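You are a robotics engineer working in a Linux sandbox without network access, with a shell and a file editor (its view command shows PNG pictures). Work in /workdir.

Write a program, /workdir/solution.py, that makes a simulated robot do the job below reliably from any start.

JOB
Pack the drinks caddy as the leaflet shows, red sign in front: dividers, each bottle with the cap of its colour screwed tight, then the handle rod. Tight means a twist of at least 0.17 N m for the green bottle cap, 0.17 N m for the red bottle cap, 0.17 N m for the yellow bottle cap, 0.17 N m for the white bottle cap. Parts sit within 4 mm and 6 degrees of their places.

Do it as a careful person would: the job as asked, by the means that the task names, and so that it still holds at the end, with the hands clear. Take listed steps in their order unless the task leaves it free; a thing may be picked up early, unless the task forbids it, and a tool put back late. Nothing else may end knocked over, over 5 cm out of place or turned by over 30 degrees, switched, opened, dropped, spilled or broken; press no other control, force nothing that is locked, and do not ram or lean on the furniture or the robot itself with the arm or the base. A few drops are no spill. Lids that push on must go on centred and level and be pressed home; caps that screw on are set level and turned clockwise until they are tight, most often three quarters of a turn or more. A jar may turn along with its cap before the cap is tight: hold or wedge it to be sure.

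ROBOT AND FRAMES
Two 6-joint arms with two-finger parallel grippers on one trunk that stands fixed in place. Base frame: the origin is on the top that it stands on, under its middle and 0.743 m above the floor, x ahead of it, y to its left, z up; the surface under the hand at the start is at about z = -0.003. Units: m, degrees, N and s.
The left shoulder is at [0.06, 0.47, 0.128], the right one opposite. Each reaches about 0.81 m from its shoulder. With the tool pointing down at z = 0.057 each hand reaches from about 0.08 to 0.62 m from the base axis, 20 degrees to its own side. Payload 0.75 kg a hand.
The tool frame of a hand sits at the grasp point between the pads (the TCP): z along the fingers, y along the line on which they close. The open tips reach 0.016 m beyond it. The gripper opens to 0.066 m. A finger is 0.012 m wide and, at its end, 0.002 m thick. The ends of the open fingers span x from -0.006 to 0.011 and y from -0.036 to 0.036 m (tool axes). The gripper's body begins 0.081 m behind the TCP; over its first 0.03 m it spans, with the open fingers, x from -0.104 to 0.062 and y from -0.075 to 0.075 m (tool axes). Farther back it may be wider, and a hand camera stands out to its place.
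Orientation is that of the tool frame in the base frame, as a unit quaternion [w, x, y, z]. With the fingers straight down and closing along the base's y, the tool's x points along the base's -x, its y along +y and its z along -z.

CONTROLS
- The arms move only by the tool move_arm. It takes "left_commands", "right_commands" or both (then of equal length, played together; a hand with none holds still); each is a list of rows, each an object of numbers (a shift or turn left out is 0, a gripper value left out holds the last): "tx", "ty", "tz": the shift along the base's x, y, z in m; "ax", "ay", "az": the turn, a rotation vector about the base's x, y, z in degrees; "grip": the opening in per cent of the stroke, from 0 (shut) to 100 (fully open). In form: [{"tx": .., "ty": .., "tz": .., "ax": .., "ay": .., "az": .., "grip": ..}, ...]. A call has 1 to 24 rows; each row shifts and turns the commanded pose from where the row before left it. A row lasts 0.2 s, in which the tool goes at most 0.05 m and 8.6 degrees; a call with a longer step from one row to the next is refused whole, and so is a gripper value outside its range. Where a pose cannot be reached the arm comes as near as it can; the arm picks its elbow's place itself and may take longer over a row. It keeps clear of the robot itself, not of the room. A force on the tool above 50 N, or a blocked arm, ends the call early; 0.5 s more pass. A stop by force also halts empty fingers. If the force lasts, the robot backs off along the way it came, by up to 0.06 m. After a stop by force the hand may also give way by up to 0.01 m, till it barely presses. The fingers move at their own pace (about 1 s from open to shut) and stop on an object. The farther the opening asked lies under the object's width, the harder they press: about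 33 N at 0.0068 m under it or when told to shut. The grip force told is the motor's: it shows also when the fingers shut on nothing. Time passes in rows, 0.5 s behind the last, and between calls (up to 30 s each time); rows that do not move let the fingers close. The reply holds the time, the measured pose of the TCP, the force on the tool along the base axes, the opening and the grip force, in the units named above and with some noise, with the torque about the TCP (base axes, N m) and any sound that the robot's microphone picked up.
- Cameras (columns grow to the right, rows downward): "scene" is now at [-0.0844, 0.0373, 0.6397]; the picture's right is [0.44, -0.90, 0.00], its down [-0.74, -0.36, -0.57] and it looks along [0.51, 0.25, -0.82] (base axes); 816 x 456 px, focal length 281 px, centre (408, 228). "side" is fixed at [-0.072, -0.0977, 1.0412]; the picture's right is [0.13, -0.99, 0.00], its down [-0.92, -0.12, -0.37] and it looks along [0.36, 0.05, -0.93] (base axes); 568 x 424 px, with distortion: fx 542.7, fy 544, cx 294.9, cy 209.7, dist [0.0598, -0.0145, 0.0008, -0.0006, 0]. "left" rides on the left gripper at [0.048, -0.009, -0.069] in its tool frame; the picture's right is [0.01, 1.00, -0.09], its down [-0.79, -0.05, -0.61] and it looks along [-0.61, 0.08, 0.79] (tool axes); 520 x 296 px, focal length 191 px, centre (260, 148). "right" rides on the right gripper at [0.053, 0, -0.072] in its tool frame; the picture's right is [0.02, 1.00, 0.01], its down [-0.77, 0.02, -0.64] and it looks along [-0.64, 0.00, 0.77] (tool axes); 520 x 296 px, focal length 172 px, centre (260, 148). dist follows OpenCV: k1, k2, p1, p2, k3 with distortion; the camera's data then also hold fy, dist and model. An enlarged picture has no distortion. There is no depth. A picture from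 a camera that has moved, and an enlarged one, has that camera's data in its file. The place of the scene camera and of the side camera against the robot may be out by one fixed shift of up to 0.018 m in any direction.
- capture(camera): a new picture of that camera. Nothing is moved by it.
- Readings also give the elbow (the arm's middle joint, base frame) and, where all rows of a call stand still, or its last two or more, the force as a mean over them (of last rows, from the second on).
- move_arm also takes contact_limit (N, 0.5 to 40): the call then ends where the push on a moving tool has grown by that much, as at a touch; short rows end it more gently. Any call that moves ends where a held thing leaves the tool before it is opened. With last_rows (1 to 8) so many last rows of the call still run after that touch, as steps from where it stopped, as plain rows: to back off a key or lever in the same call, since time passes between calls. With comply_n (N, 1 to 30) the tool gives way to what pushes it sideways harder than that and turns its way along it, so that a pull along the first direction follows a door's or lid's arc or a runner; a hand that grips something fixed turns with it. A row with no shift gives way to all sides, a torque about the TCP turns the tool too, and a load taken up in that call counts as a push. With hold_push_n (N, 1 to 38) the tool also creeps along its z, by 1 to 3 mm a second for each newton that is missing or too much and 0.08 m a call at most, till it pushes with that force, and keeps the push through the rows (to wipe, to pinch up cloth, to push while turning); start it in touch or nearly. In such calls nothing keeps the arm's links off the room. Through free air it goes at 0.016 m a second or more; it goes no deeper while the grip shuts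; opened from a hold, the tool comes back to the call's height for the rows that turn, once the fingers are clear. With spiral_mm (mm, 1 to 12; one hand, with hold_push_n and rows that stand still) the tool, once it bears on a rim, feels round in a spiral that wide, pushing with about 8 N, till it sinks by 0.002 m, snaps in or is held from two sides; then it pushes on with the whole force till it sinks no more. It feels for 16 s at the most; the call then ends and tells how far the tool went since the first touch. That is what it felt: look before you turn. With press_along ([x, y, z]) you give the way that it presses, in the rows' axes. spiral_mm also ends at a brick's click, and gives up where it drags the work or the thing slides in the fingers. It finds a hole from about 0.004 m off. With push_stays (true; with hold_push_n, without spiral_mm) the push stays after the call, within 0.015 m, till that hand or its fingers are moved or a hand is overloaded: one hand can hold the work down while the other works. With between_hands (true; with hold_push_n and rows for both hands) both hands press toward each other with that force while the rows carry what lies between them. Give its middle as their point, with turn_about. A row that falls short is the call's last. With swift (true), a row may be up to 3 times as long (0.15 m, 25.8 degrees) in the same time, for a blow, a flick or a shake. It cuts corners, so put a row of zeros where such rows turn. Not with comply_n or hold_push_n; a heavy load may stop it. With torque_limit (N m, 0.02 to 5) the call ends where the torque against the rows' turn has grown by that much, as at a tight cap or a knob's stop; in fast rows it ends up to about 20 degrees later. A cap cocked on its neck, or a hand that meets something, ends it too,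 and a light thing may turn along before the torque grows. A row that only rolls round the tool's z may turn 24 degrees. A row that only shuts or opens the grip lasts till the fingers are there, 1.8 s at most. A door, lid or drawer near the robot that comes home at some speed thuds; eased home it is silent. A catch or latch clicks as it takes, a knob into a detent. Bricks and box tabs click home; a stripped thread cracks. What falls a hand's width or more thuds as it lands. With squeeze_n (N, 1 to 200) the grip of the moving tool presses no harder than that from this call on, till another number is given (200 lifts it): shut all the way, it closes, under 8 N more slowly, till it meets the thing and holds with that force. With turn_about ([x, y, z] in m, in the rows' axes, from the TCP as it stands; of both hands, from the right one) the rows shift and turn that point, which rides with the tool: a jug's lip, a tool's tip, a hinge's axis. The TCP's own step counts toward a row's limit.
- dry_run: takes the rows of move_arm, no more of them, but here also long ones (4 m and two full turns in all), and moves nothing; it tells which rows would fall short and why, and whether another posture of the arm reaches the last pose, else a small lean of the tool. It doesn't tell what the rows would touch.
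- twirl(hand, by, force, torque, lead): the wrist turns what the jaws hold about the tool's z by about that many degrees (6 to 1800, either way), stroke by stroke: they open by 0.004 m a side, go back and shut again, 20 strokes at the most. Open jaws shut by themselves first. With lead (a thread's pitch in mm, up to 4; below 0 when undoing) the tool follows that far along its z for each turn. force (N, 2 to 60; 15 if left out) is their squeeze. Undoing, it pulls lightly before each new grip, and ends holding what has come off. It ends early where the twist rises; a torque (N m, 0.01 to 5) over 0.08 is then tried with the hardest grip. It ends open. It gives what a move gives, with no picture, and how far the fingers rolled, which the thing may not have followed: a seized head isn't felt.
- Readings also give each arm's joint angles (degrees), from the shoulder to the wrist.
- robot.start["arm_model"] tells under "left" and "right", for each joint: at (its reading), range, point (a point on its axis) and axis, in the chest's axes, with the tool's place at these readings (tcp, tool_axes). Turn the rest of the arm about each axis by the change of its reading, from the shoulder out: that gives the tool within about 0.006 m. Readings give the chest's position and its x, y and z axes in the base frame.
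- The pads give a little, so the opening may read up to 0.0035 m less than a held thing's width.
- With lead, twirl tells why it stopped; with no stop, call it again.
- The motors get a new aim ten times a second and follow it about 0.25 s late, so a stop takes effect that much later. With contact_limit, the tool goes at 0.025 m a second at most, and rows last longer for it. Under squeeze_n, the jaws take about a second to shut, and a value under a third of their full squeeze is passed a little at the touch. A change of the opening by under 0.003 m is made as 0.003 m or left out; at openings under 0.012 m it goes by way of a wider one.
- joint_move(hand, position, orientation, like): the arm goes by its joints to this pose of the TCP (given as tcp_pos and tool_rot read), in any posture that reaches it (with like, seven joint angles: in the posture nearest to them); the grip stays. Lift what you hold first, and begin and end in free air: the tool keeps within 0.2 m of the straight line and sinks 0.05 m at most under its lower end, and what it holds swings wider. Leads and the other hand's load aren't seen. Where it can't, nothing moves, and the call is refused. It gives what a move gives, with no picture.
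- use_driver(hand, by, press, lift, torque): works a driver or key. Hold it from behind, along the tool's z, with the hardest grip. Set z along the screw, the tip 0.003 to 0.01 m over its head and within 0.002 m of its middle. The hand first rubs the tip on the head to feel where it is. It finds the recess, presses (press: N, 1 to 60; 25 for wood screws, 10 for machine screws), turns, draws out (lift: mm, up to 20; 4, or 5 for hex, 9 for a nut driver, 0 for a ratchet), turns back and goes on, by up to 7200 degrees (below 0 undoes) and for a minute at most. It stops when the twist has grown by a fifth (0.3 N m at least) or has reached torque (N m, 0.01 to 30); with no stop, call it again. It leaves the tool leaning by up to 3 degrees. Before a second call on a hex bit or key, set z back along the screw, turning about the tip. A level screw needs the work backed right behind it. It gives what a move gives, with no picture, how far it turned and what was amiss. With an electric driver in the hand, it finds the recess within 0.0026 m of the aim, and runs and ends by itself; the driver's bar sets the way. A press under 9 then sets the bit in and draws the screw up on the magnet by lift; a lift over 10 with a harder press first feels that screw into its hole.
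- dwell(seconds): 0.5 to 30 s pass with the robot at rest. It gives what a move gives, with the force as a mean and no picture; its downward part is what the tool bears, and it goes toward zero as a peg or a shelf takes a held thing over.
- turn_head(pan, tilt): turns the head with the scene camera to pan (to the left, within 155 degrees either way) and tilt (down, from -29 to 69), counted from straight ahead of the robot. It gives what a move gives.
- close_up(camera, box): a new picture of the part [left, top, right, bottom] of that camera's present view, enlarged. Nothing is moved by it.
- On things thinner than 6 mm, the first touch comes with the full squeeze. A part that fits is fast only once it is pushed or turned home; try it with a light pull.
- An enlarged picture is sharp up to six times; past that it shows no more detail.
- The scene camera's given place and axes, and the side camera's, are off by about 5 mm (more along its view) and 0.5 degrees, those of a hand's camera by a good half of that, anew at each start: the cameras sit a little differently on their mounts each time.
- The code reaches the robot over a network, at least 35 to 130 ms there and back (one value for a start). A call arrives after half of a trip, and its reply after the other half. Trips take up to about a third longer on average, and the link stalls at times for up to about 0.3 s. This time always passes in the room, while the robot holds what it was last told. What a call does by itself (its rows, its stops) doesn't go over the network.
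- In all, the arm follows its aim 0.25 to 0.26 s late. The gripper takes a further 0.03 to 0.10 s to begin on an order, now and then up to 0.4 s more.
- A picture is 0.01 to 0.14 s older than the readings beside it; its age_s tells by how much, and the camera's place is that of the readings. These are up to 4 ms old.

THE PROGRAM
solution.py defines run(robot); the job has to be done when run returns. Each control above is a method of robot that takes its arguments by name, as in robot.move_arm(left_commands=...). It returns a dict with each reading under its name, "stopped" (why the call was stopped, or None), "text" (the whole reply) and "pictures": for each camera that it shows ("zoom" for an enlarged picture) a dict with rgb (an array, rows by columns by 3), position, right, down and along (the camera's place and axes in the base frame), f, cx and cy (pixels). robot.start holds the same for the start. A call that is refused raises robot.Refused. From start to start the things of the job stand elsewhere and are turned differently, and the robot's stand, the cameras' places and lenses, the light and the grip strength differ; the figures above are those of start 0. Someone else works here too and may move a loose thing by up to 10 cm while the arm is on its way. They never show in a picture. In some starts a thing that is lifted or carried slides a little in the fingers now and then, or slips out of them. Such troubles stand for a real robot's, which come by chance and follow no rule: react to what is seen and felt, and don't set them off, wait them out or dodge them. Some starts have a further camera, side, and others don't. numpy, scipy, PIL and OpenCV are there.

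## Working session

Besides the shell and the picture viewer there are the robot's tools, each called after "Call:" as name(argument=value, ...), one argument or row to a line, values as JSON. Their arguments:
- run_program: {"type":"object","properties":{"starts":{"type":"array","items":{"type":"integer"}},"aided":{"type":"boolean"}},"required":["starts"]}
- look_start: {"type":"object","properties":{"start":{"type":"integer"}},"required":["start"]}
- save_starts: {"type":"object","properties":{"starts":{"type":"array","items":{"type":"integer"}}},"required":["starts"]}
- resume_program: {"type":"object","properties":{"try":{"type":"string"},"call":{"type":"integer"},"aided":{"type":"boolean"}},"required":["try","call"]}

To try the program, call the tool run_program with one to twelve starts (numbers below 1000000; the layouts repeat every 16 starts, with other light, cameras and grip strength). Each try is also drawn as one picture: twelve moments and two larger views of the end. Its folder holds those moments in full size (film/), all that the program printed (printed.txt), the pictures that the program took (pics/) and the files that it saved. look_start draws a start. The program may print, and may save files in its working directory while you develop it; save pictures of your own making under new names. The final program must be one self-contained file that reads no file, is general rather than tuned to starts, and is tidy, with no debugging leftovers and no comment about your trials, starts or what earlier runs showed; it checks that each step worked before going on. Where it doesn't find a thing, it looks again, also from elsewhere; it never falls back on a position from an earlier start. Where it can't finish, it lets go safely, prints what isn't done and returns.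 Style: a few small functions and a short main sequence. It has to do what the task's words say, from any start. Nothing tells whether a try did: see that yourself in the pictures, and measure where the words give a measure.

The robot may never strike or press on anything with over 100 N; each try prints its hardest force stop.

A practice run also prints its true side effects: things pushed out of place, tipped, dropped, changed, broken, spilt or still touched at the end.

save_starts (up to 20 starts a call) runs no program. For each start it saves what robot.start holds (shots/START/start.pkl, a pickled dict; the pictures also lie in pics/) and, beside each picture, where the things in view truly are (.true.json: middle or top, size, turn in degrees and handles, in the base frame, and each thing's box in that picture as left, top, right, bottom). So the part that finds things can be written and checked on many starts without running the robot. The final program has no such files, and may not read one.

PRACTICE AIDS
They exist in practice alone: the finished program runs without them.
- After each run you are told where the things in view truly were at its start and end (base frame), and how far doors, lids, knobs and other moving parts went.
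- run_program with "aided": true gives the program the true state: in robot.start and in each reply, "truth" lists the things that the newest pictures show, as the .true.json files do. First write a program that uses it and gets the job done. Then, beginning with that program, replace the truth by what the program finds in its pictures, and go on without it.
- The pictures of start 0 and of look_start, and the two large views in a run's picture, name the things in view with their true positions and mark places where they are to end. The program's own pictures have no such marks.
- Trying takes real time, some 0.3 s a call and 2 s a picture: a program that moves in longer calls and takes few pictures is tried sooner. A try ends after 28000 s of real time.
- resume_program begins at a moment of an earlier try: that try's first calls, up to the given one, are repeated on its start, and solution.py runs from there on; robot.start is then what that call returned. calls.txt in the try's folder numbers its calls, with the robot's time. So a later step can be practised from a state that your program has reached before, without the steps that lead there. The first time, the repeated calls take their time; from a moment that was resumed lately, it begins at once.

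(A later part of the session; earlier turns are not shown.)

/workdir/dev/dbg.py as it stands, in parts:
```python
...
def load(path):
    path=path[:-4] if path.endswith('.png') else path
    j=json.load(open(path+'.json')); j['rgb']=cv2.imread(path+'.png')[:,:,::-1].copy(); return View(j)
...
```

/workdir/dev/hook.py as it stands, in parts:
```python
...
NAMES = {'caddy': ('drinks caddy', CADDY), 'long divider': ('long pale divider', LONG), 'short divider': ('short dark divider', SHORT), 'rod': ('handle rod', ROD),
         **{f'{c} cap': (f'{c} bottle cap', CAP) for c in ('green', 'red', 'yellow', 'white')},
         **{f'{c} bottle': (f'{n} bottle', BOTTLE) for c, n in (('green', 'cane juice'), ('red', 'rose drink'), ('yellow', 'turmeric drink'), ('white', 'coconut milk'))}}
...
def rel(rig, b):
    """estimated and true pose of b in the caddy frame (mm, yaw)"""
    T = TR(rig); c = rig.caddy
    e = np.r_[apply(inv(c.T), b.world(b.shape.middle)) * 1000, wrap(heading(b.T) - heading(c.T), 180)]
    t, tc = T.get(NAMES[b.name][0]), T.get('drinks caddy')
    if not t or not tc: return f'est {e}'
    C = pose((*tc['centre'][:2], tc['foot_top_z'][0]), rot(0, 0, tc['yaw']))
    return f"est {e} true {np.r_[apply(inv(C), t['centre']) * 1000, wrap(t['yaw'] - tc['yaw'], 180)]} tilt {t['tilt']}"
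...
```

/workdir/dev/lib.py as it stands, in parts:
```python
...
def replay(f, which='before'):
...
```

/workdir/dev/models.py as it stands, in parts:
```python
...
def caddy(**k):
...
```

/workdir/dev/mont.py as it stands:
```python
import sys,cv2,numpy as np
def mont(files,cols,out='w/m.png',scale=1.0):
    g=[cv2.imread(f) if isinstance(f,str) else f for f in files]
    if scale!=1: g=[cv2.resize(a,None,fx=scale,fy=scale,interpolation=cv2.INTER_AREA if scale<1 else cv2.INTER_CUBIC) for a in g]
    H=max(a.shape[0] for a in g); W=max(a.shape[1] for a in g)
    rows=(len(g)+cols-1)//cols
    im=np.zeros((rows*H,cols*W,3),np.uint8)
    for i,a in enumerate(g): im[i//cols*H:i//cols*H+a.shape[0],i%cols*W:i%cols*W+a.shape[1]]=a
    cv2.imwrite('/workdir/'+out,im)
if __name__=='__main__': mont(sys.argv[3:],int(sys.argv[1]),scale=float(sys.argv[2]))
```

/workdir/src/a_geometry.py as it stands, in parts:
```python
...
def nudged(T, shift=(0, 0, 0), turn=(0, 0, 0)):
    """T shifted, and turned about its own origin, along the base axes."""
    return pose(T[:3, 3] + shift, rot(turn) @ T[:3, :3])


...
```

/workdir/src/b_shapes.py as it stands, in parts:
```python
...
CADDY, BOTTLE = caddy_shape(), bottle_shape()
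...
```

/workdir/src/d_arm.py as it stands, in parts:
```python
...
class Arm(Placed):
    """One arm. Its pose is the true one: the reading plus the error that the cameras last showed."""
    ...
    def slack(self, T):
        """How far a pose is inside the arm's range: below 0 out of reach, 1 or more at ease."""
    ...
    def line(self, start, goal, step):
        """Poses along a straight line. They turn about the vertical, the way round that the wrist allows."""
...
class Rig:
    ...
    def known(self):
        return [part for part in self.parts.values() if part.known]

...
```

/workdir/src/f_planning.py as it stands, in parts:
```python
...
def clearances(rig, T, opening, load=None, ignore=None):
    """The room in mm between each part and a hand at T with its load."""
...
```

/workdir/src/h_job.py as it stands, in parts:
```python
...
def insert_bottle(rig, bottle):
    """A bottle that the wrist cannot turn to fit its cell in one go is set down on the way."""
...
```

View /workdir/w/m.png

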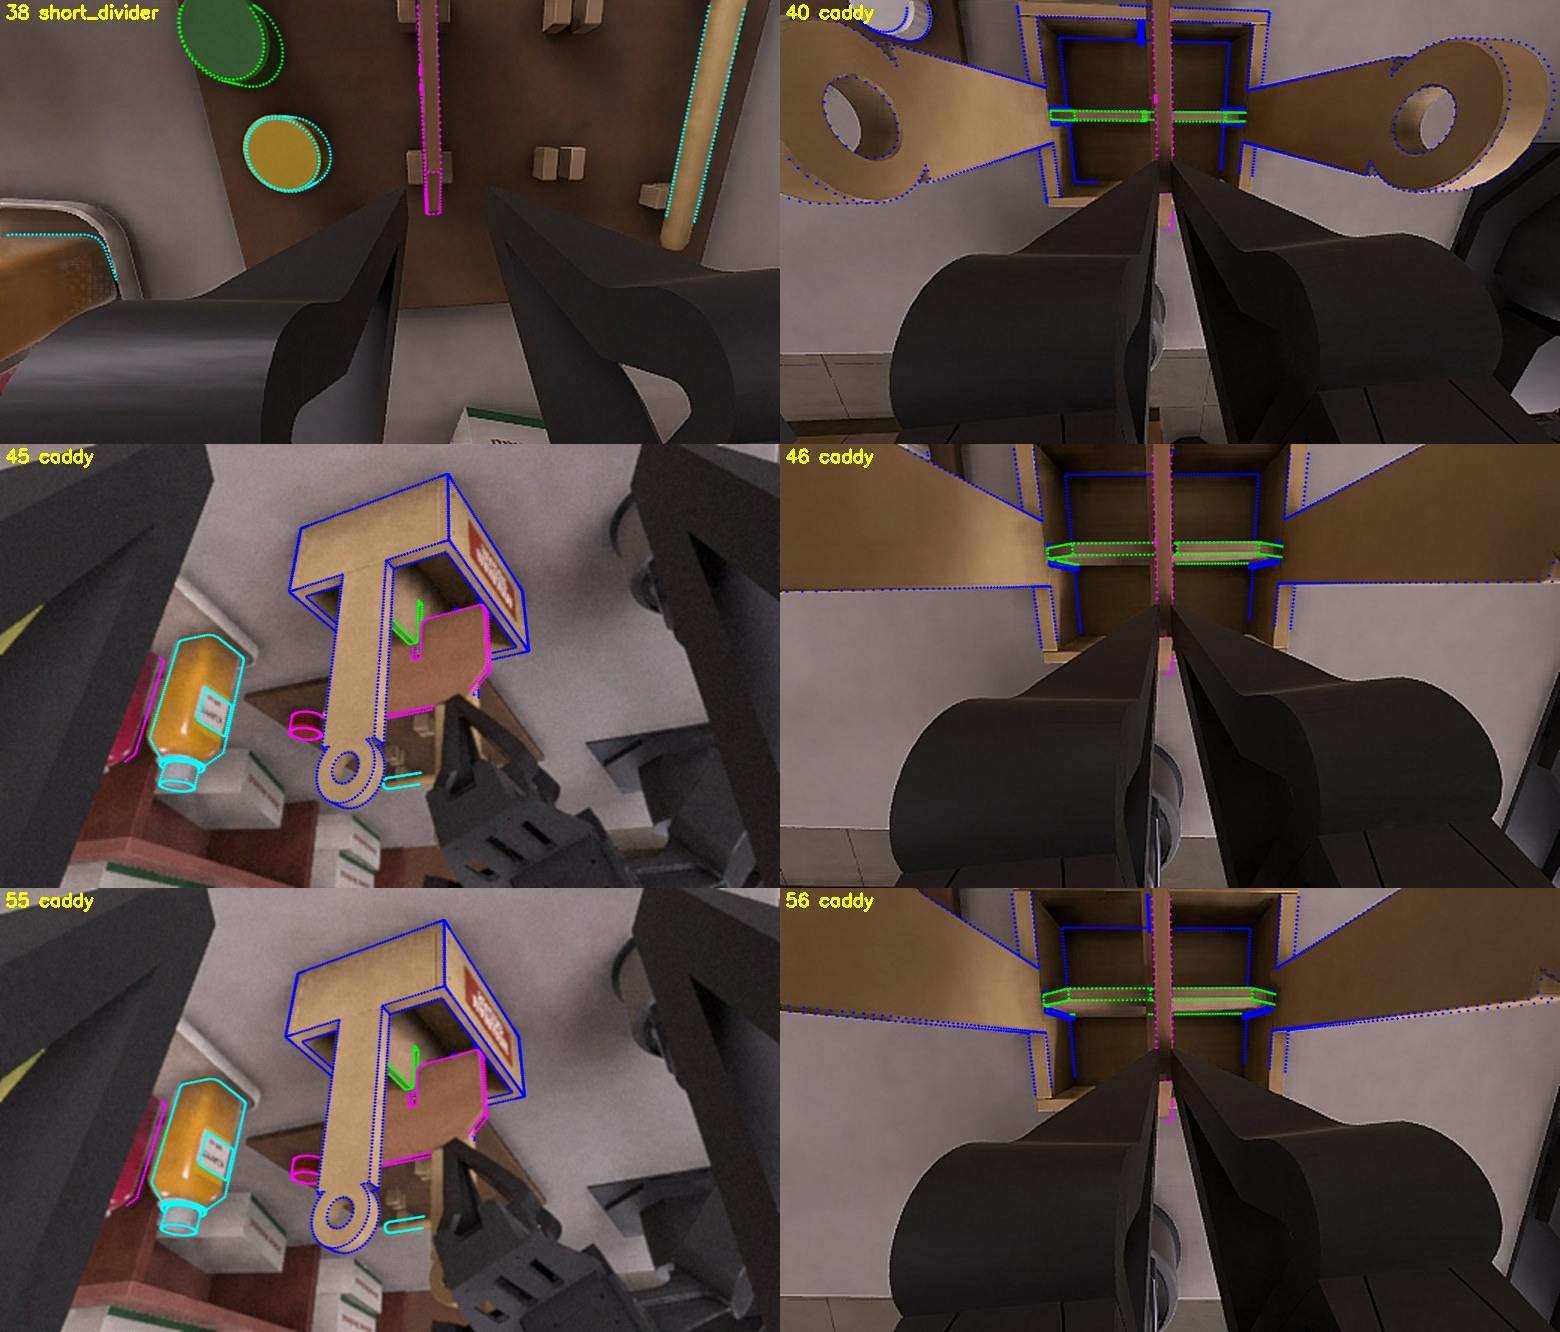

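```bash
cd /workdir && cat dev/lib.py dev/t23.py && cat > dev/t24.py <<'E'
exec(open('/workdir/dev/lib.py').read())
import sys
for run in sys.argv[2:]:
    out={}
    for f in sorted(glob.glob(f'/workdir/runs/{run}/k*.pkl')):
        d=pickle.load(open(f,'rb')); a=pickle.loads(zlib.decompress(base64.b64decode(d['after'])))
        for e,c,s,l in a['arms']:
            if l and sys.argv[1] in l:
                seat=a['parts'][l][0]; n=seat[:3,1]*np.sign(seat[1,1]) if 'div' in l or 'caddy' in l else None
                t={x['name']:x for x in d['truth'] or []}.get(NAMES[l][0])
                out.setdefault(l,[]).append((f'{np.degrees(n[2]):.1f},{np.degrees(n[0]):.1f}' if 'div' in l else f'{np.degrees(seat[1,0 if l=="rod" else 2]):.1f}')+(f't{t["tilt"]}' if t else ''))
    for l,v in out.items(): builtins.print(run,l,' '.join(v[:14]))
E
sed -i '1a import builtins' dev/t24.py; python3 dev/t24.py divider 032_start{0,1,2,3} 031_start{0,1,2,3}
```

```text
import glob,pickle,sys,os
src=''.join(open(f).read() for f in sorted(glob.glob('/workdir/src/*.py')))+open('/workdir/dev/hook.py').read()
exec(compile(src,'solution','exec'))
def overlay(view,bodies,others=(),k=1.0,tag=''):
    im = cv2.resize(view.rgb[:, :, ::-1].copy(), None, fx=k, fy=k, interpolation=cv2.INTER_CUBIC)
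    for n, b in enumerate(bodies):
        for p in view.project(b.world(b.shape.points[view.edges(b, [*bodies, *others])])):
            cv2.circle(im, tuple(np.int32(((p + 0.5) * k - 0.5) * 16)), 10, [(255, 0, 0), (0, 255, 0), (255, 0, 255), (255, 255, 0)][n % 4], -1, cv2.LINE_AA, 4)
    cv2.putText(im, tag, (5, 18), 0, 0.6, (0, 255, 255), 2)
    return im
sys.path.insert(0,'/workdir/dev')
from mont import mont
import json
def fake(n, canonical=True):
    class Rb: start=pickle.load(open(f'/workdir/shots/{n}/start.pkl','rb'))
    rig=Rig(Rb); truth={}
    for f in glob.glob(f'/workdir/shots/{n}/pics/*.true.json'):
        d=json.load(open(f)); d=d if isinstance(d,list) else d['things']
        truth.update({t['name']:t for t in d})
    for k,b in true_bodies(truth.values()).items():
        p=rig.parts[k]; p.T,p.scale,p.known=b.T,b.scale,True
    if canonical: rig.caddy.T=raised(CADDY_SPOT,rig.caddy.T[2,3])
    for a in rig.arms: a.seat=pose((0.2,0.36*a.side,0.27),rot(0,0,-75*a.side)@DOWN)
    return rig
def replay(f, which='before'):
    d=pickle.load(open(f,'rb')); shots=[{**s,'rgb':cv2.imdecode(s['rgb'],1)} for s in d['shots']]
    class Rb:
        def close_up(self,**k): return {'stopped':None,'pictures':{'zoom':shots[-1 if k['camera']==d['args'][0] else 0]}}
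    rig=restore(Rb(), d[which]); rig.state['truth']=d['truth'] or []
    arm=getattr(rig,d['args'][0]); other=[a for a in rig.arms if a is not arm][0]
    views=[View(s,a.camera,[x.hand() for x in rig.arms]) for s,a in zip(shots[::-1],(arm,other))]
    return rig,arm,rig.parts[d['args'][1]],views,d
# replay recorded looks with the present code: run k...
exec(open('/workdir/dev/lib.py').read())
def again(f,prev=None):
    rig,arm,part,views,d=replay(f,'before'); _,_,a,k=d['args']
    if prev is not None and prev[0]==(arm.load or part).name and prev[2]==bool(arm.load): (arm.load or part).seat=prev[1]
    t=time.time(); s=look(rig,arm,part,*a,**k); b=arm.load or part
    print(os.path.basename(f),b.name,f"{s[part]:.2f} {s[b]:.2f} all {s['all']:.2f} (was {d['share']:.2f})",rel(rig,b),f'{time.time()-t:.1f}s')
    return b.name,b.seat,bool(arm.load)
if __name__=='__main__':
    for k in sys.argv[2:]: again(f'/workdir/runs/{sys.argv[1]}/k{int(k):03d}.pkl')
032_start0 long divider 0.2,-0.2t2 0.2,-0.1t1 0.3,0.0t0 0.2,-0.1t1 0.2,-0.0t1 0.2,-0.0t0 0.3,-0.1t1 0.2,-0.2t1 0.2,-0.1t0 -0.0,-0.2t0 -0.0,-0.1t0
032_start0 short divider -2.4,0.6t3 -3.4,0.7t3 -2.7,0.7t5 -2.7,0.5t4 -2.3,0.6t5 -1.9,0.4t6 -2.3,0.4t6 -2.4,0.5t6 -2.9,0.6t6 -2.9,0.8t6 -3.7,1.1t6 -4.2,1.2t5 -3.9,1.3t8 -3.8,1.2t7
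032_start1 long divider 0.4,0.1t1 0.5,0.1t0 0.6,0.2t0 0.6,0.1t0 0.6,0.3t0 0.5,0.3t0 0.5,0.1t0 0.5,0.3t0 0.5,0.3t1 0.4,0.3t0
032_start1 short divider 0.2,-0.1t1 0.2,0.0t0 0.3,0.0t1 0.4,0.1t0 0.3,0.1t0 0.3,0.2t1
032_start2 long divider 1.0,-0.2t1 1.1,-0.2t1 1.1,-0.1t0 1.0,-0.1t0 1.0,-0.0t1 1.0,-0.0t0 1.0,-0.1t0 1.0,-0.1t1 1.0,-0.2t1 1.0,-0.2t1 1.0,-0.2t1 0.4,0.0t1 0.4,0.0t0 0.3,0.1t1
032_start2 short divider 0.4,-0.1t2 0.5,-0.2t1 0.4,-0.1t0 0.5,-0.1t0 0.5,-0.1t0 0.4,-0.2t0
032_start3 long divider -0.0,0.3t2 0.0,0.3t1 -0.0,0.4t0 0.2,0.4t1 0.3,0.4t0 0.3,0.2t1 0.5,0.1t1 0.8,0.1t1 0.8,0.2t1 1.0,0.4t1 0.7,0.3t1
032_start3 short divider 0.1,0.2t3 0.3,-0.0t1 -0.2,0.1t1 -0.1,0.2t1 -0.3,0.1t0 0.0,-0.1t1
031_start0 long divider 0.7,-0.3t5 1.1,-0.2t0 1.1,-0.2t1 1.1,-0.3t1 1.3,-0.3t2 1.2,-0.3t2 1.2,-0.2t3 -0.4,-0.2t8
031_start1 long divider 0.5,0.2t4 0.6,0.2t0 0.6,0.2t0 0.6,0.2t0 0.6,0.3t1 0.5,0.2t1 0.5,0.0t1 0.5,0.1t0 0.4,0.1t1
031_start1 short divider 0.3,-0.0t1 0.3,-0.0t1 0.3,0.0t0 0.3,-0.0t0 0.3,0.2t1
031_start2 long divider 0.6,-0.1t0 0.6,0.0t0 0.6,-0.1t1 0.7,0.0t1 0.6,0.2t1 0.6,0.2t1 0.6,0.0t1 0.6,0.0t0 0.6,0.0t0
031_start2 short divider 0.4,-0.2t1 0.5,-0.2t0 0.5,-0.1t0 0.4,-0.0t0 0.4,-0.1t0
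031_start3 long divider 0.4,-0.0t1 0.4,0.5t0 0.4,0.3t0 0.3,0.2t1 0.4,0.2t1 0.2,-0.0t1 0.3,0.0t0 0.4,0.2t0 0.4,0.4t0
031_start3 short divider 0.6,-0.2t2 -0.0,-0.1t1 -0.4,-0.0t1 -1.0,-0.0t2 -0.1,-0.1t3 0.5,-0.6t5 -0.7,-0.7t2 -1.7,-0.3t2 -1.9,-0.3t2 -2.2,-0.4t2 -4.4,1.4t2 -3.6,1.3t2 -3.6,1.5t2 -3.3,1.5t2
```

```bash
cd /workdir && python3 dev/t24.py bottle 032_start{0,2,3} | cut -c1-140;  python3 dev/t24.py cap 032_start{0,3}| cut -c1-140; python3 dev/t24.py rod 032_start{0,2}| cut -c1-140
```

```text
032_start0 green bottle 0.4t1 0.2t0 0.3t0 0.1t0 0.2t1 0.0t1 0.2t0 0.1t0 0.1t1
032_start0 red bottle 1.0t3 0.6t1 0.9t1 1.0t0 0.8t1 0.8t1 0.6t1 0.1t0 -0.3t0 -0.4t0 -1.2t1
032_start0 yellow bottle -0.5t0 0.1t1 0.3t0 0.3t0 0.3t0 0.5t1 -0.7t0 -0.9t0 0.4t0 0.2t1
032_start0 white bottle 0.4t4 -0.2t2 0.4t2 0.4t2 0.8t2 0.7t0 0.4t1 -0.1t0 0.2t0 0.2t0
032_start2 green bottle 0.2t1 0.0t1 0.0t1 0.0t1 -0.1t0 -0.1t1
032_start2 red bottle -0.6t4 -0.5t0 -0.6t0 -0.6t1 -0.4t1 -0.2t0 -0.1t0 -0.1t0 -0.2t1
032_start2 yellow bottle -0.5t1 -0.7t1 -0.5t0 -0.6t0 -0.5t1 -0.2t0
032_start2 white bottle -3.0t1 -1.7t3 -0.7t2 -0.6t1 -0.5t0 -0.7t1 -2.1t1
032_start3 green bottle -0.6t6 -0.1t1 0.0t1 -0.1t3 0.1t1 0.3t1 0.4t2 0.4t0 0.6t1
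032_start3 red bottle -0.0t1 -0.0t1 0.0t1 0.0t0 0.1t0 0.3t0 0.2t1 0.4t0 -0.2t2 0.1t0 0.1t1
032_start3 yellow bottle 0.1t2 -0.2t1 -0.5t0 -0.4t0 -0.5t1 -0.5t1 -0.1t1 0.9t0 1.1t0 1.0t0 0.9t1 -0.3t0 -1.9t1 0.4t0
032_start3 white bottle -1.6t2 -0.9t2 -0.7t2 -0.6t1 -0.1t1 -0.3t1 -0.7t2 4.1t0 -0.4t1 -1.2t2 -2.7t3 -2.7t2 -3.5t1 -3.1t2
032_start0 green cap -0.1t0 0.1t2 0.1t1 -0.1t1 0.2t1
032_start0 red cap -1.7t3 -2.4t3 -2.8t3 -3.7t3 -4.4t1
032_start0 yellow cap 0.4t0 0.5t3 0.6t4 0.5t2 0.8t2 0.2t1
032_start0 white cap -0.0t0 0.5t1 1.2t2 1.8t2 2.3t5
032_start3 green cap 0.5t8 0.4t1 0.0t2 0.3t2 0.5t1 0.4t1
032_start3 red cap 0.3t1 0.7t2 1.6t3 2.8t2 1.9t1
032_start3 yellow cap -0.1t2 -0.1t1 -0.3t2 -0.4t3 -0.2t2 -0.2t1
032_start3 white cap -10.1t13 -10.5t2 -10.7t2 -10.6t2 -9.7t3 -3.1t7 -2.8t2 -3.2t1 -3.4t1 -4.5t1 -2.6t5 -2.7t2 -2.7t1 -2.6t2
032_start0 rod 0.1t8 0.0t8 0.0t8 -0.0t8 -0.0t8 -0.1t8 -0.1t8 -0.1t8 -0.1t8 -0.1t8 -0.1t8 -0.0t8 -0.1t12 0.1t18
032_start2 rod 0.2t9 0.1t4 0.1t5 0.1t5 0.1t5 0.0t5 0.1t5 0.1t4 0.1t4 0.1t4 0.1t4 0.0t4 0.6t1 -0.1t2
```

```bash
cd /workdir && sed -n '/CHECKPOINT 4 /,/CHECKPOINT 5 /p' runs/032_start0/log.txt | sed -n 1,16p | cut -c1-300; sed -n '572,580p' runs/032_start0/calls.txt | cut -c1-300;  python3 dev/mont.py 2 0.8 runs/032_start0/v14[5-8]*
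```

```text
CHECKPOINT 4 559 time 512.8
choose red bottle 0.53 right at [  0.     0.   123.87] z [-0.   -0.71 -0.71] x [-0.71 -0.01 -0.71] 0.3s
choose red bottle 0.53 right at [  0.     0.   123.87] z [-0.   -0.71 -0.71] x [-0.71 -0.01 -0.71] 0.2s
#562 v146 look right red bottle 0.60  corr [0.64 5.63 7.07] [ 0.5  -0.8  -0.65] 1s
choose red bottle 0.57 right at [  0.     0.   123.87] z [-0.   -0.71 -0.71] x [-0.71 -0.01 -0.71] 0.1s
#564 v147 look right red bottle 0.57  corr [ 0.4  -1.64 -0.15] [ 0.3  -0.19 -0.05] 1s
   #570 feed True -1.7,16.6,-21.8 F1.0 | 1.6,14.3,-16.8 F1.5 | 3.1,12.2,-9.4 F3.0 | 2.5,7.9,-3.8 F4.9 | 0.6,2.0,-1.2 F4.8 | 1.1,-1.3,0.9 F4.9 turn [ 0.03 -0.15 -0.21]
grip 26.4
   #577 STOP
Trouble: stopped in row 3 (right hand): the force on the tool passed its limit at 56 N (the readings are from after the stop); the commanded pose is now the measured one.
   #578 MOVED yellow bottle -15 4 0 -12 0
#579 v148 caddy [187.45 -39.83  -2.02] -89.3 moved [-0.13  0.6  -0.14] [ 0.11  0.03 -0.2 ] ([0.19, -0.043, 0.096], -89.0)
#586 v150 look right caddy 0.75 load 0.62 est [ 43.87 -66.7  180.47   0.06] true [ 42.82 -67.76 179.     0.  ] tilt 3 corr [  0.85  -6.51 -11.59] [-2.35  1.57  0.59] 2s
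   #589 feed True 15.6,14.2,1.8 F0.6 | 5.3,9.5,0.5 F-0.1 | -0.7,7.0,0.7 F-2.5 turn [-0.43 -0.1   0.16]
#591 v152 look right caddy 0.77 load 0.62 est [ 37.99 -45.99 178.96  -0.11] true [ 37.19 -46.66 178.    -1.  ] tilt 1 corr [-0.31  0.19 -0.49] [-0.05 -0.03 -0.19] 1s
   #595 feed True 11.9,3.3,-8.5 F-4.3 | 5.1,-1.2,-4.1 F-3.1 | -0.8,-3.6,-3.3 F-1.0 | -1.4,-0.8,0.0 F-0.5 turn [-0.14 -0.08  0.  ]
572 528.5 s close_up
573 530.1 s move_arm
574 531.3 s move_arm
575 534.6 s move_arm
576 535.5 s move_arm
577 536.7 s move_arm
578 537.4 s move_arm
579 537.5 s close_up
580 537.9 s close_up
```

View /workdir/w/m.png

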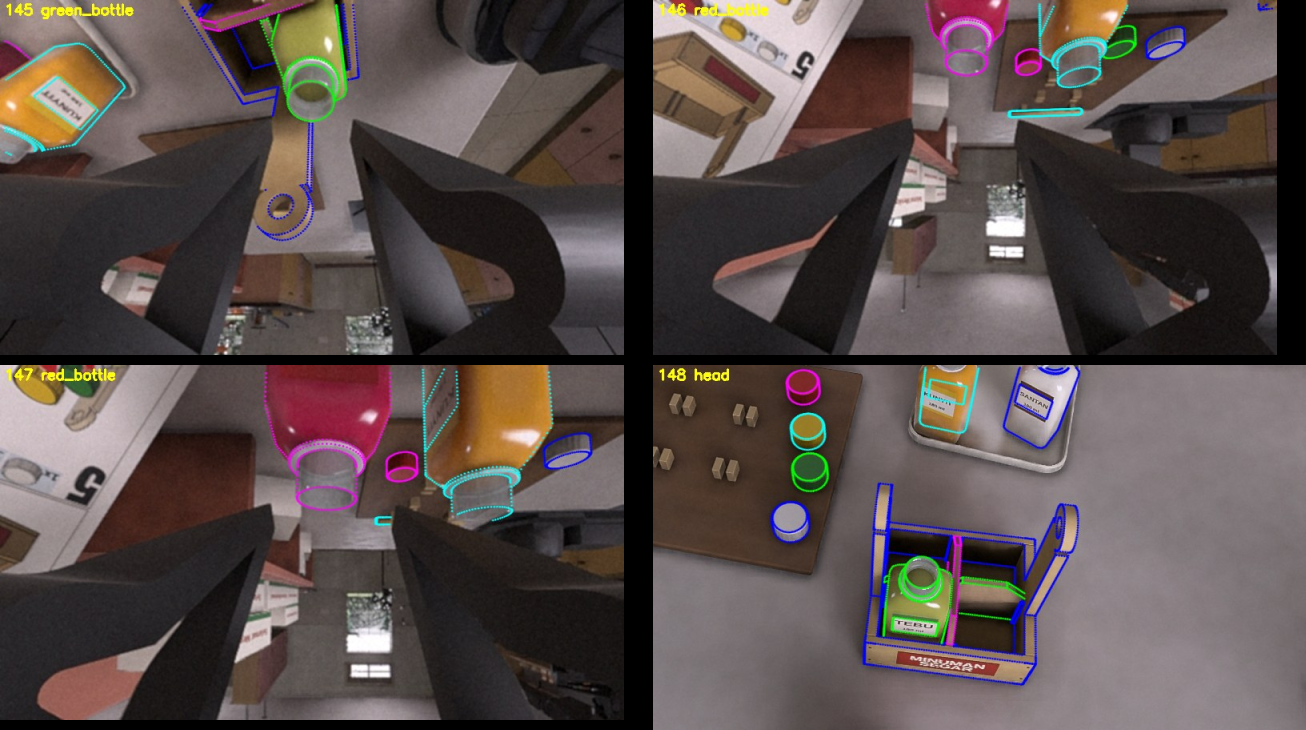

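```bash
cd /workdir && cat > dev/t25.py <<'E'
exec(open('/workdir/dev/lib.py').read())
import builtins; print=builtins.print
rig,arm,part,views,d=replay(f'/workdir/runs/032_start0/k147.pkl','after')
def send(self,rows):
    T=self.read
    for r in rows: T=nudged(T,r[0],r[1])
    self.read=T; self.seat=nudged(T,*self.error)
Arm.send=send
_m=Arm.move
def move(self,goal,*a):
    ps=self.line(self.T,goal,0.02)
    print('to',goal[:3,3]*1000,'z',goal[:3,2],'room',[int(clearances(rig,T,26,self.load).min()) for T in ps],'slack',np.array([self.slack(T) for T in ps]).round(2))
    _m(self,goal,*a)
Arm.move=move
behold=lambda *a,**k:None
recheck=lambda *a:None
def enter(*a): raise SystemExit
def clasp(arm,*a): arm.opening=26
Arm.feed=lambda self,goal,*a,**k:self.move(goal)
t=time.time()
try: insert_bottle(rig,part)
finally: print(time.time()-t, arm.error, [(p.name,p.T[:3,3]*1000) for p in rig.known() if p.shape is BOTTLE])
E
python3 dev/t25.py; ls runs/032_start0/film
```

```text
to [480.01 -96.65 188.03] z [ 0.11  0.7  -0.71] room [10, 24, 30] slack [1.44 1.47 1.49]
to [484.59 -68.76 159.73] z [ 0.11  0.7  -0.71] room [30, 29, 19, 10] slack [1.5  1.49 1.49 1.49]
to [488.03 -47.84 138.5 ] z [ 0.11  0.7  -0.71] room [10, 2, 0] slack [1.49 1.49 1.48]
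to [488.03 -47.84 182.75] z [ 0.11  0.7  -0.71] room [23, 30, 30, 30] slack [1.49 1.52 1.55 1.57]
to [488.03 -47.84 272.75] z [ 0.11  0.7  -0.71] room [30, 30, 30, 30, 30, 30] slack [1.58 1.56 1.36 1.15 0.93 0.69]
to [117.18 -73.7  399.68] z [ 0.71  0.02 -0.71] room [30, 24, 19, 25, 30, 30, 30, 30, 30, 30, 30, 30, 30, 30, 30, 30, 30, 30, 30, 30, 30] slack [0.69 1.14 1.55 1.91 1.91 1.82 1.78 1.8  1.88 2.   1.97 1.84 1.73 1.63 1.55 1.49 1.43 1.38 1.21 0.83 0.36]
to [117.18 -73.7  259.68] z [ 0.71  0.02 -0.71] room [30, 30, 30, 30, 30, 29, 30, 29, 27] slack [0.51 0.53 0.54 0.54 0.55 0.56 0.56 0.57 0.57]
to [137.18 -73.7  247.68] z [ 0.71  0.02 -0.71] room [27, 20, 11] slack [0.53 0.43 0.39]
to [157.18 -73.7  235.68] z [ 0.71  0.02 -0.71] room [11, 7, 4] slack [0.38 0.39 0.45]
3.444725275039673 [[-0.   -0.    0.01]
 [ 1.52  0.77 -0.82]] [('green bottle', array([160.46, -10.7 ,   6.63])), ('red bottle', array([161.23, -72.61, 102.98])), ('yellow bottle', array([411.33, -19.96,   6.86])), ('white bottle', array([ 408.29, -113.62,    6.99]))]
00_0s.png
01_64s.png
02_115s.png
03_206s.png
04_318s.png
05_484s.png
06_705s.png
07_870s.png
08_1070s.png
09_1387s.png
10_1708s.png
11_2003s.png
```

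```bash
cd /workdir && sed -n '/CHECKPOINT 10 /,/CHECKPOINT 11 /p' runs/032_start3/log.txt | sed 's/  */ /g' | sed -n 1,42p | cut -c1-230; python3 dev/mont.py 3 0.66 runs/032_start3/v{17[4-9],18[0-9],19[0-9]}*white_cap* 2>&1 | tail -1; ls runs/032_start3/*white_cap*
```

```text
CHECKPOINT 10 662 time 708.1
choose white cap 0.62 left at [ 0. 0. 13.94] z [ 0.22 -0.13 -0.97] x [-0.48 -0.83 0.28] 0.2s
#668 v176 look left white cap 0.65 ALL0.57 corr [ 8.15 4.06 -13.15] [-4.67 3.12 1.67] 1s
choose white cap 0.51 left at [ 0. 0. 13.94] z [ 0.22 -0.13 -0.97] x [-0.48 -0.83 0.28] 0.2s
#670 v177 look left white cap 0.63 corr [2.44 1.33 2.28] [-2.35 4.01 3.58] 1s
 #676 feed True 4.2,-2.6,-25.9 F2.6 | 3.5,0.2,-22.6 F3.8 | 3.6,-0.3,-15.1 F1.7 | 3.6,-1.1,-7.7 F2.3 | 0.9,0.4,-3.3 F2.6 | -0.5,-0.5,1.7 F2.6 turn [-0.03 0.01 0.01]
grip 35.5
#687 v179 look left caddy 0.63 load 0.65 est [ 13.96 33. 205.07 -2.6 ] true [ 16.57 32.72 204. -4. ] tilt 13 corr [-8.19 -2.9 9.11] [ 5.9 -6.35 -5.95] 2s
 #689 feed True -4.9,-6.0,0.6 F-4.6 | -2.0,-1.1,3.1 F-3.3 turn [-0.85 0.02 0.19]
#691 v181 look left white bottle 0.69 load 0.63 est [ 25.55 28.17 182.49 -0.48] true [ 28.48 27.51 181. -2. ] tilt 2 corr [ 0.08 -0.72 -0.81] [-0.35 0.55 0.52] 2s
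 #695 feed True 0.3,0.3,-7.8 F1.6 | 0.8,0.0,-5.0 F1.9 | 0.7,-0.3,-2.1 F0.9 | 0.2,-0.1,-0.5 F1.8 turn [0.25 0.16 0.27]
#697 v183 look left white bottle 0.61 load 0.63 est [ 25.96 28.01 171.02 -0.46] true [ 28.48 27.51 170. -1. ] tilt 2 corr [ 0.72 -0.3 -0.22] [0.05 0.09 0.04] 2s
 #700 feed True -0.5,-0.5,-5.1 F1.2 | 1.5,0.3,-1.2 F0.3 | 0.2,0.1,2.3 F1.3 turn [-0. 0.05 -0.13]
#702 v185 look left white bottle 0.71 load 0.59 est [ 26.41 27.3 155.84 0.47] true [ 28.48 27.51 155. 0. ] tilt 2 corr [-0. -0.78 0.22] [ 0.1 0.21 -0.01] 2s
 #710 feed False -0.5,0.3,-7.8 F0.1 | -0.3,-0.7,-5.6 F-0.3 | -0.4,-0.3,-5.5 F0.5 | -0.4,-0.2,-4.6 F1.2 | -0.5,-0.6,-3.3 F-1.6 | -0.2,0.0,-3.1 F2.5 | -0.2,-0.1,-2.0 F2.0 | 2.6,1.6,0.9 F10.5 turn [ 0.58 -0.65 -0.32]
 #710 feed True turn [ 0.58 -0.65 -0.32]
#712 v187 look left white bottle 0.78 load 0.52 est [ 28.03 24.18 142.14 1.07] true [ 29.43 24.49 141. 0. ] tilt 3 corr [-0.29 -0.13 0.29] [ 0.14 -0.28 0.17] 2s
#717 v189 look left white cap 0.50 corr [-0.63 0.93 0.17] [ 0.12 -0.06 -0.25] 3s
Trouble: the white cap does not sit on its bottle.
#725 v190 caddy [185.13 -38.84 -5.88] -88.8 moved [-0.25 -0.48 -0.07] [ 0.06 -0.17 -0. ] ([0.187, -0.034, 0.101], -89.0)
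choose white cap 0.43 left at [ 0. 0. 13.94] z [ 0.22 -0.13 -0.97] x [-0.65 -0.7 0.29] 0.1s
#731 v192 look left white cap 0.60 ALL0.58 corr [-2.6 -0.82 2.16] [ 0.05 -0.86 -1.04] 3s
choose white cap 0.51 left at [ 0. 0. 13.94] z [ 0.26 -0. -0.97] x [-0.45 -0.84 0.31] 0.1s
#735 v194 look left white cap 0.53 ALL0.58 corr [ 1.71 0.96 -2.66] [-0.11 0.38 1.36] 3s
 #742 feed True 0.0,-9.0,-25.4 F-1.2 | -1.1,-7.8,-25.8 F0.2 | -1.3,-6.1,-20.4 F0.4 | -0.3,-3.8,-18.6 F1.8 | -0.5,-3.1,-13.0 F2.2 | -0.8,-1.8,-7.0 F1.4 | 0.1,-0.2,-0.2 F1.2 turn [ 0.06 -0.28 0.09]
#747 v196 look left caddy 0.64 ALL0.57 load 0.63 est [ 14.86 34.44 185.87 -29.73] true [ 16.61 34.72 186. -8. ] tilt 7 corr [-1.09 -0.03 1.93] [-0.02 -0.05 -0.83] 3s
 #749 feed True 2.2,-2.9,-8.5 F1.6 | 4.4,0.7,-0.1 F1.8 turn [ 0.34 -0.34 0.09]
#751 v198 look left white bottle 0.39 load 0.72 est [ 24.89 19.98 188.47 -28.42] true [ 25.36 20.56 186. -7. ] tilt 2 corr [ 0.01 -1.38 0.15] [ 1.05 -0.82 0.05] 3s
 #754 feed True 1.2,0.6,-5.6 F-6.2 | -0.3,1.3,-3.8 F-0.7 | -0.6,1.4,0.6 F-0.3 turn [ 0.01 -0.12 -0.01]
#756 v200 look left white bottle 0.44 ALL0.58 load 0.73 est [ 26.65 23.2 179.05 -27.52] true [ 27.41 23.53 177. -5. ] tilt 1 corr [ 0.52 -0.04 -0.09] [ 0.12 0.29 -0.55] 3s
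 #759 feed True 3.0,0.7,-4.0 F-4.4 | 2.7,0.3,-2.7 F0.1 | 2.2,0.4,0.3 F-0.8 turn [ 0.03 -0.24 0.39]
#761 v202 look left white bottle 0.57 load 0.71 est [ 25.8 25.79 169.71 -34.66] true [ 26.45 25.54 168. -12. ] tilt 1 corr [ 0.2 -0.34 -0.24] [-0.3 0.08 -0.13] 3s
 #764 feed True -1.9,0.5,-5.7 F-0.6 | -1.4,-0.3,-2.0 F-2.9 | -0.7,0.1,3.4 F-0.0 turn [-0.25 0.3 -0.2 ]
 #764 feed True turn [-0.25 0.3 -0.2 ]
#766 v204 look left white bottle 0.78 load 0.74 est [ 26.61 26.02 155.31 -31.76] true [ 26.47 26.54 154. -10. ] tilt 1 corr [-0.06 0.11 0.08] [ 0.17 -0.31 0.21] 2s
#770 v206 look left white cap 0.53 ALL0.57 corr [0.32 1.81 0.35] [-0.72 0.45 0.13] 3s
Trouble: the white cap does not sit on its bottle.
#775 v207 caddy [184.89 -38.77 -6.12] -88.7 moved [ 0.13 0. -0.24] [-0. 0.05 0.09] ([0.187, -0.034, 0.101], -89.0)
choose white cap 0.40 left at [ 0. 0. 13.94] z [ 0.5 0. -0.87] x [ 0.44 0.74 -0.52] 0.1s
#781 v209 look left white cap 0.60 ALL0.57 corr [ 0.22 -5.07 7.26] [ 1.14 -0.23 -1.86] 3s
choose white cap 0.44 left at [ 0. 0. 13.94] z [ 0.26 0. -0.97] x [ 0.01 0.96 -0.28] 0.1s
#785 v211 look left white cap 0.56 ALL0.54 corr [ 0.77 1.58 -4.68] [-0.65 0.67 0.49] 3s
runs/032_start3/v176_white_cap.jpg
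runs/032_start3/v177_white_cap.jpg
runs/032_start3/v188_white_cap.jpg
runs/032_start3/v189_white_cap.jpg
runs/032_start3/v191_white_cap.jpg
runs/032_start3/v192_white_cap.jpg
runs/032_start3/v193_white_cap.jpg
runs/032_start3/v194_white_cap.jpg
runs/032_start3/v205_white_cap.jpg
runs/032_start3/v206_white_cap.jpg
runs/032_start3/v208_white_cap.jpg
runs/032_start3/v209_white_cap.jpg
runs/032_start3/v210_white_cap.jpg
runs/032_start3/v211_white_cap.jpg
runs/032_start3/v233_white_cap.jpg
runs/032_start3/v234_white_cap.jpg
runs/032_start3/v273_white_cap.jpg
runs/032_start3/v274_white_cap.jpg
```

```bash
cd /workdir && python3 dev/mont.py 2 0.9 runs/032_start3/v{176,177,188,189,203,204}*
```

```text
(no output)
```

View /workdir/w/m.png

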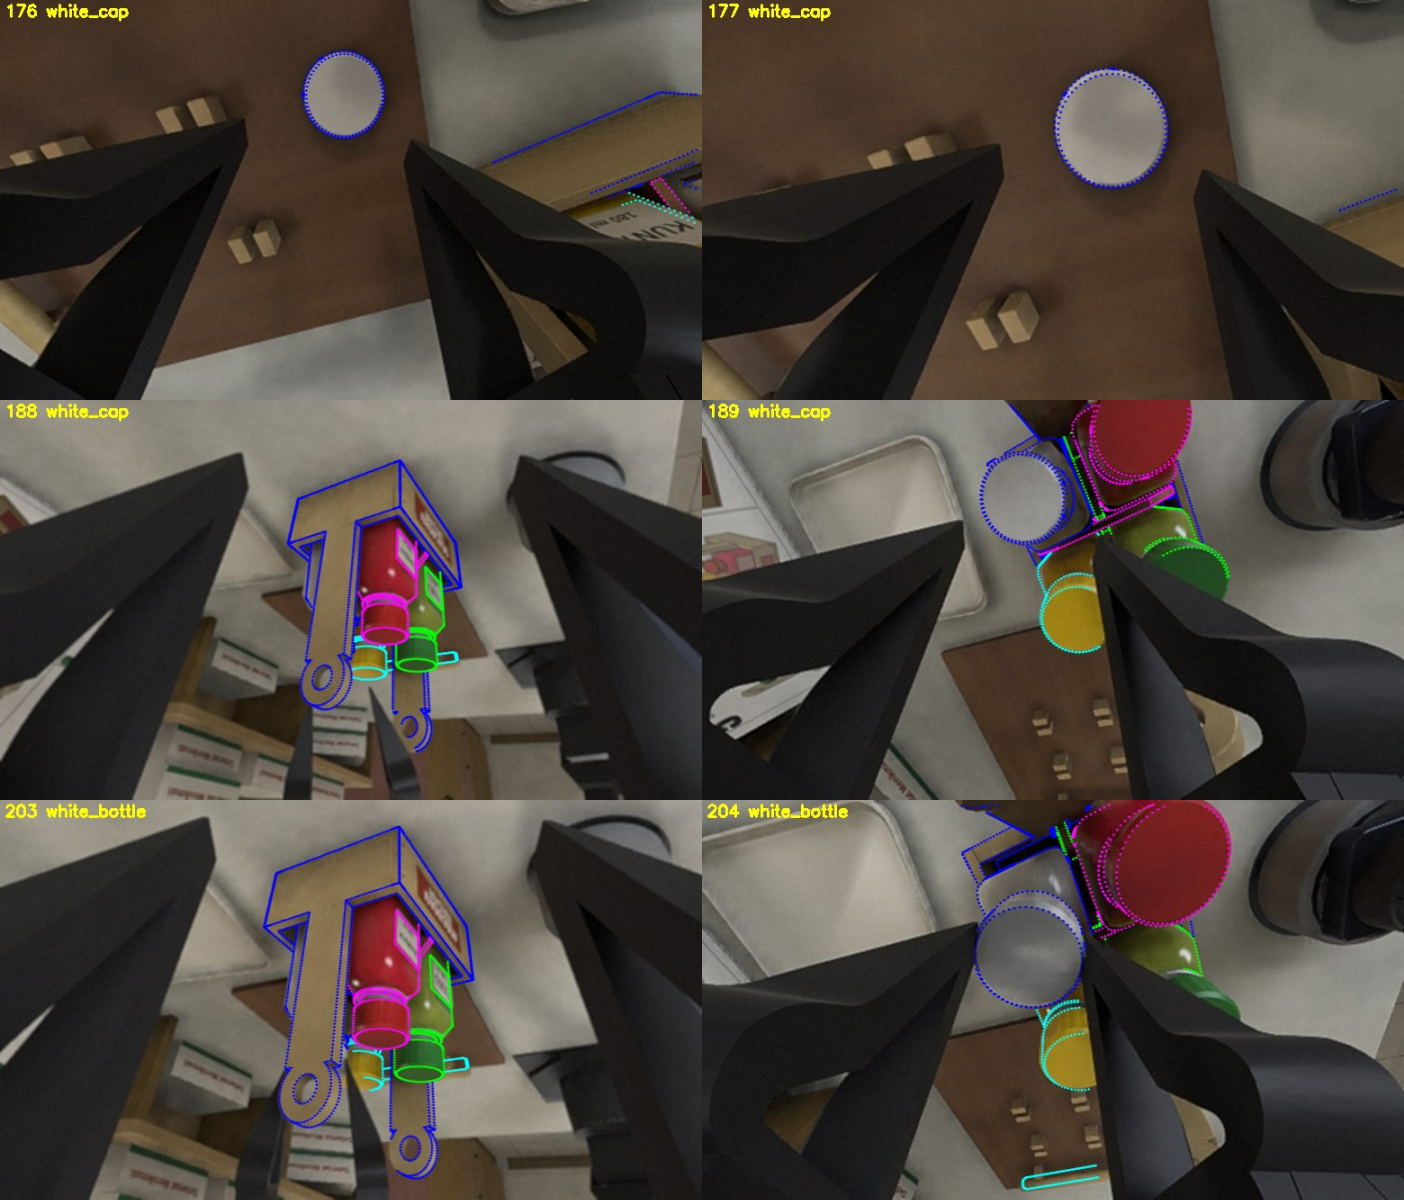

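```bash
cd /workdir && sed -n '/CHECKPOINT 17 /,/CHECKPOINT 18 /p' runs/032_start3/log.txt | sed 's/  */ /g' | grep -v feed | sed -n 1,24p | cut -c1-200; cat > dev/t26.py <<'E'
# t26 run part from to : estimates after recorded looks
exec(open('/workdir/dev/lib.py').read())
import builtins
for f in sorted(glob.glob(f'/workdir/runs/{sys.argv[1]}/k*.pkl')):
    if int(sys.argv[3])<=int(f[-7:-4])<=int(sys.argv[4]):
        rig,arm,part,views,d=replay(f,'after'); b=rig.parts[sys.argv[2]]; S=inv(rig.caddy.T)@b.T
        builtins.print(f[-7:-4],'H' if b.carrier in rig.arms else ' ','foot',S[:3,3]*1000,'tilt',np.degrees(S[:2,2]).round(1),' '.join(rel(rig,b).split()), 'cap',rig.parts[b.name.replace('bottle','cap')].seat[:3,3].round(4)*1000 if b.shape is BOTTLE else '')
E
python3 dev/t26.py 032_start3 "yellow bottle" 296 330
```

```text
CHECKPOINT 17 1664 time 1706.3
#1666 v310 look right yellow bottle 0.57 corr [ 0.06 0.03 -0.27] [-0.05 0.13 0.03] 3s
choose yellow bottle 0.91 right at [ -1.33 -0.69 134.08] z [ 0. 0. -1.] x [ 0.52 -0.85 -0. ] 0.0s
#1673 v312 look right yellow bottle 0.70 corr [ 0.61 -0.12 0.36] [1.06 0.81 0.95] 3s
choose yellow bottle 1.03 right at [ -1.33 -0.69 134.08] z [ 0. 0. -1.] x [ 0.51 -0.86 0. ] 0.0s
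#1676 v314 look right yellow bottle 0.73 corr [-0.08 -0.07 -0.13] [ 0.23 -0.02 -0.68] 2s
grip 33.6
#1687 v316 look right caddy 0.71 load 0.69 est [-31. 30.61 75.88 2.08] true [-31.49 29.55 74. 1. ] tilt 0 corr [0.17 0.35 0.19] [-0.32 -0.23 -0.18] 2s
settle 6 [-0.1 -0.5 0.2]
#1695 v318 look right caddy 0.70 load 0.61 est [-32.98 28.95 77.83 -0.19] true [-33.52 27.59 76. -1. ] tilt 0 corr [ 0.12 -0.19 0.01] [ 0.13 -0.17 -0.07] 2s
settle 5 [-0.1 0.2 -0.6]
#1704 v320 look right yellow bottle 0.42 corr [-0.22 -0.45 1.08] [ 0.1 -0.12 0.49] 3s
choose yellow bottle 0.78 right at [ -1.38 -0.58 134.08] z [ 0. 0. -1.] x [ 0.52 -0.85 -0. ] 0.0s
#1709 v322 look right yellow bottle 0.49 corr [ 0.27 -0.28 -0.77] [-0.07 0.34 0.48] 3s
choose yellow bottle 0.74 right at [ -1.38 -0.58 134.08] z [ 0. 0. -1.] x [ 0.5 -0.87 -0.01] 0.0s
#1712 v324 look right yellow bottle 0.52 corr [ 0.07 0.53 -1.07] [ 0.02 0.08 -0.53] 2s
grip 33.6
#1722 v326 look right caddy 0.68 load 0.52 est [-30.61 23.9 75.69 4.65] true [-28.59 23.5 74. -1. ] tilt 0 corr [-0.17 0.93 0.61] [ 0.19 -0. -0.2 ] 2s
settle 8 [-1. 1.1 2.2]
#1732 v328 look right caddy 0.70 load 0.75 est [-30.93 29.41 76.68 -0.57] true [-30.51 28.54 74. -3. ] tilt 1 corr [-0. -0.35 0.46] [ 0.12 -0.04 0.12] 3s
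settle 2 [-0.6 0.3 0.1]
#1738 v330 look right yellow bottle 0.71 corr [-0.02 -1.14 0.29] [-0.05 -0.05 0.41] 3s
choose yellow bottle 0.98 right at [ -1.31 -0.74 134.08] z [ 0. 0. -1.] x [ 0.52 -0.85 0. ] 0.0s
#1742 v332 look right yellow bottle 0.70 corr [-0. 0.63 0.2 ] [-0.65 -0.12 0.41] 3s
296   foot [-31.21  31.16  11.39] tilt [ 0.1 -0.5] est [-31.15 30.58 77.89 3.45] true [-31.49 29.55 74. 1. ] tilt 0 cap [ -0.3   0.2 117.1]
298   foot [-31.21  31.16  11.39] tilt [ 0.1 -0.5] est [-31.15 30.58 77.89 3.45] true [-31.49 29.55 74. 1. ] tilt 0 cap [ -0.3   0.2 117.1]
300   foot [-31.21  31.16  11.39] tilt [ 0.1 -0.5] est [-31.15 30.58 77.89 3.45] true [-31.49 29.55 74. 1. ] tilt 0 cap [ -0.3   0.2 117.1]
302   foot [-31.21  31.16  11.39] tilt [ 0.1 -0.5] est [-31.15 30.58 77.89 3.45] true [-31.49 29.55 74. 1. ] tilt 0 cap [ -0.3   0.2 117.1]
304   foot [-31.21  31.16  11.39] tilt [ 0.1 -0.5] est [-31.15 30.58 77.89 3.45] true [-31.49 29.55 74. 1. ] tilt 0 cap [ -0.3   0.2 117.1]
306   foot [-31.21  31.16  11.39] tilt [ 0.1 -0.5] est [-31.15 30.58 77.89 3.45] true [-31.49 29.55 74. 1. ] tilt 0 cap [ -0.3   0.2 117.1]
308   foot [-31.21  31.16  11.39] tilt [ 0.1 -0.5] est [-31.15 30.58 77.89 3.45] true [-31.49 29.55 74. 1. ] tilt 0 cap [ -0.3   0.2 117.1]
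310   foot [-32.    29.81  10.36] tilt [ 0.3 -0.2] est [-31.69 29.56 76.86 2.65] true [-31.49 29.55 74. 1. ] tilt 0 cap [ -0.3   0.2 117.1]
312   foot [-31.37  30.44  10.5 ] tilt [ 0.  -0.2] est [-31.36 30.24 77. 2.15] true [-31.49 29.55 74. 1. ] tilt 0 cap [ -0.3   0.2 117.1]
314   foot [-30.69  30.41  10.23] tilt [-0.1 -0.1] est [-30.85 30.34 76.73 1.63] true [-31.49 29.55 74. 1. ] tilt 0 cap [ -0.3   0.2 117.1]
316 H foot [-30.99  31.15   9.38] tilt [-0.  -0.5] est [-31. 30.61 75.88 2.08] true [-31.49 29.55 74. 1. ] tilt 0 cap [ -0.3   0.2 117.1]
318 H foot [-33.04  29.6   11.33] tilt [ 0.  -0.6] est [-32.98 28.95 77.83 -0.19] true [-33.52 27.59 76. -1. ] tilt 0 cap [ -0.3   0.2 117.1]
320   foot [-30.57  26.03  11.12] tilt [ 0.8 -0.8] est [-29.62 25.12 77.61 7.29] true [-28.59 23.5 74. -1. ] tilt 0 cap [ -0.3   0.2 117.1]
322   foot [-30.34  24.05  11.46] tilt [0.6 0. ] est [-29.65 24.1 77.96 5.85] true [-28.59 23.5 74. -1. ] tilt 0 cap [ -0.3   0.2 117.1]
324   foot [-29.26  23.33  10.56] tilt [0.2 0.3] est [-29. 23.72 77.06 4.63] true [-28.59 23.5 74. -1. ] tilt 0 cap [ -0.3   0.2 117.1]
326 H foot [-32.18  24.     9.2 ] tilt [ 1.4 -0.1] est [-30.61 23.9 75.69 4.65] true [-28.59 23.5 74. -1. ] tilt 0 cap [ -0.3   0.2 117.1]
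328 H foot [-30.05  29.46  10.18] tilt [-0.8 -0. ] est [-30.93 29.41 76.68 -0.57] true [-30.51 28.54 74. -3. ] tilt 1 cap [ -0.3   0.2 117.1]
330   foot [-31.18  28.56  10.57] tilt [-0.1  0. ] est [-31.26 28.56 77.08 0.57] true [-31.51 28.55 74. -2. ] tilt 0 cap [ -0.3   0.2 117.1]
```

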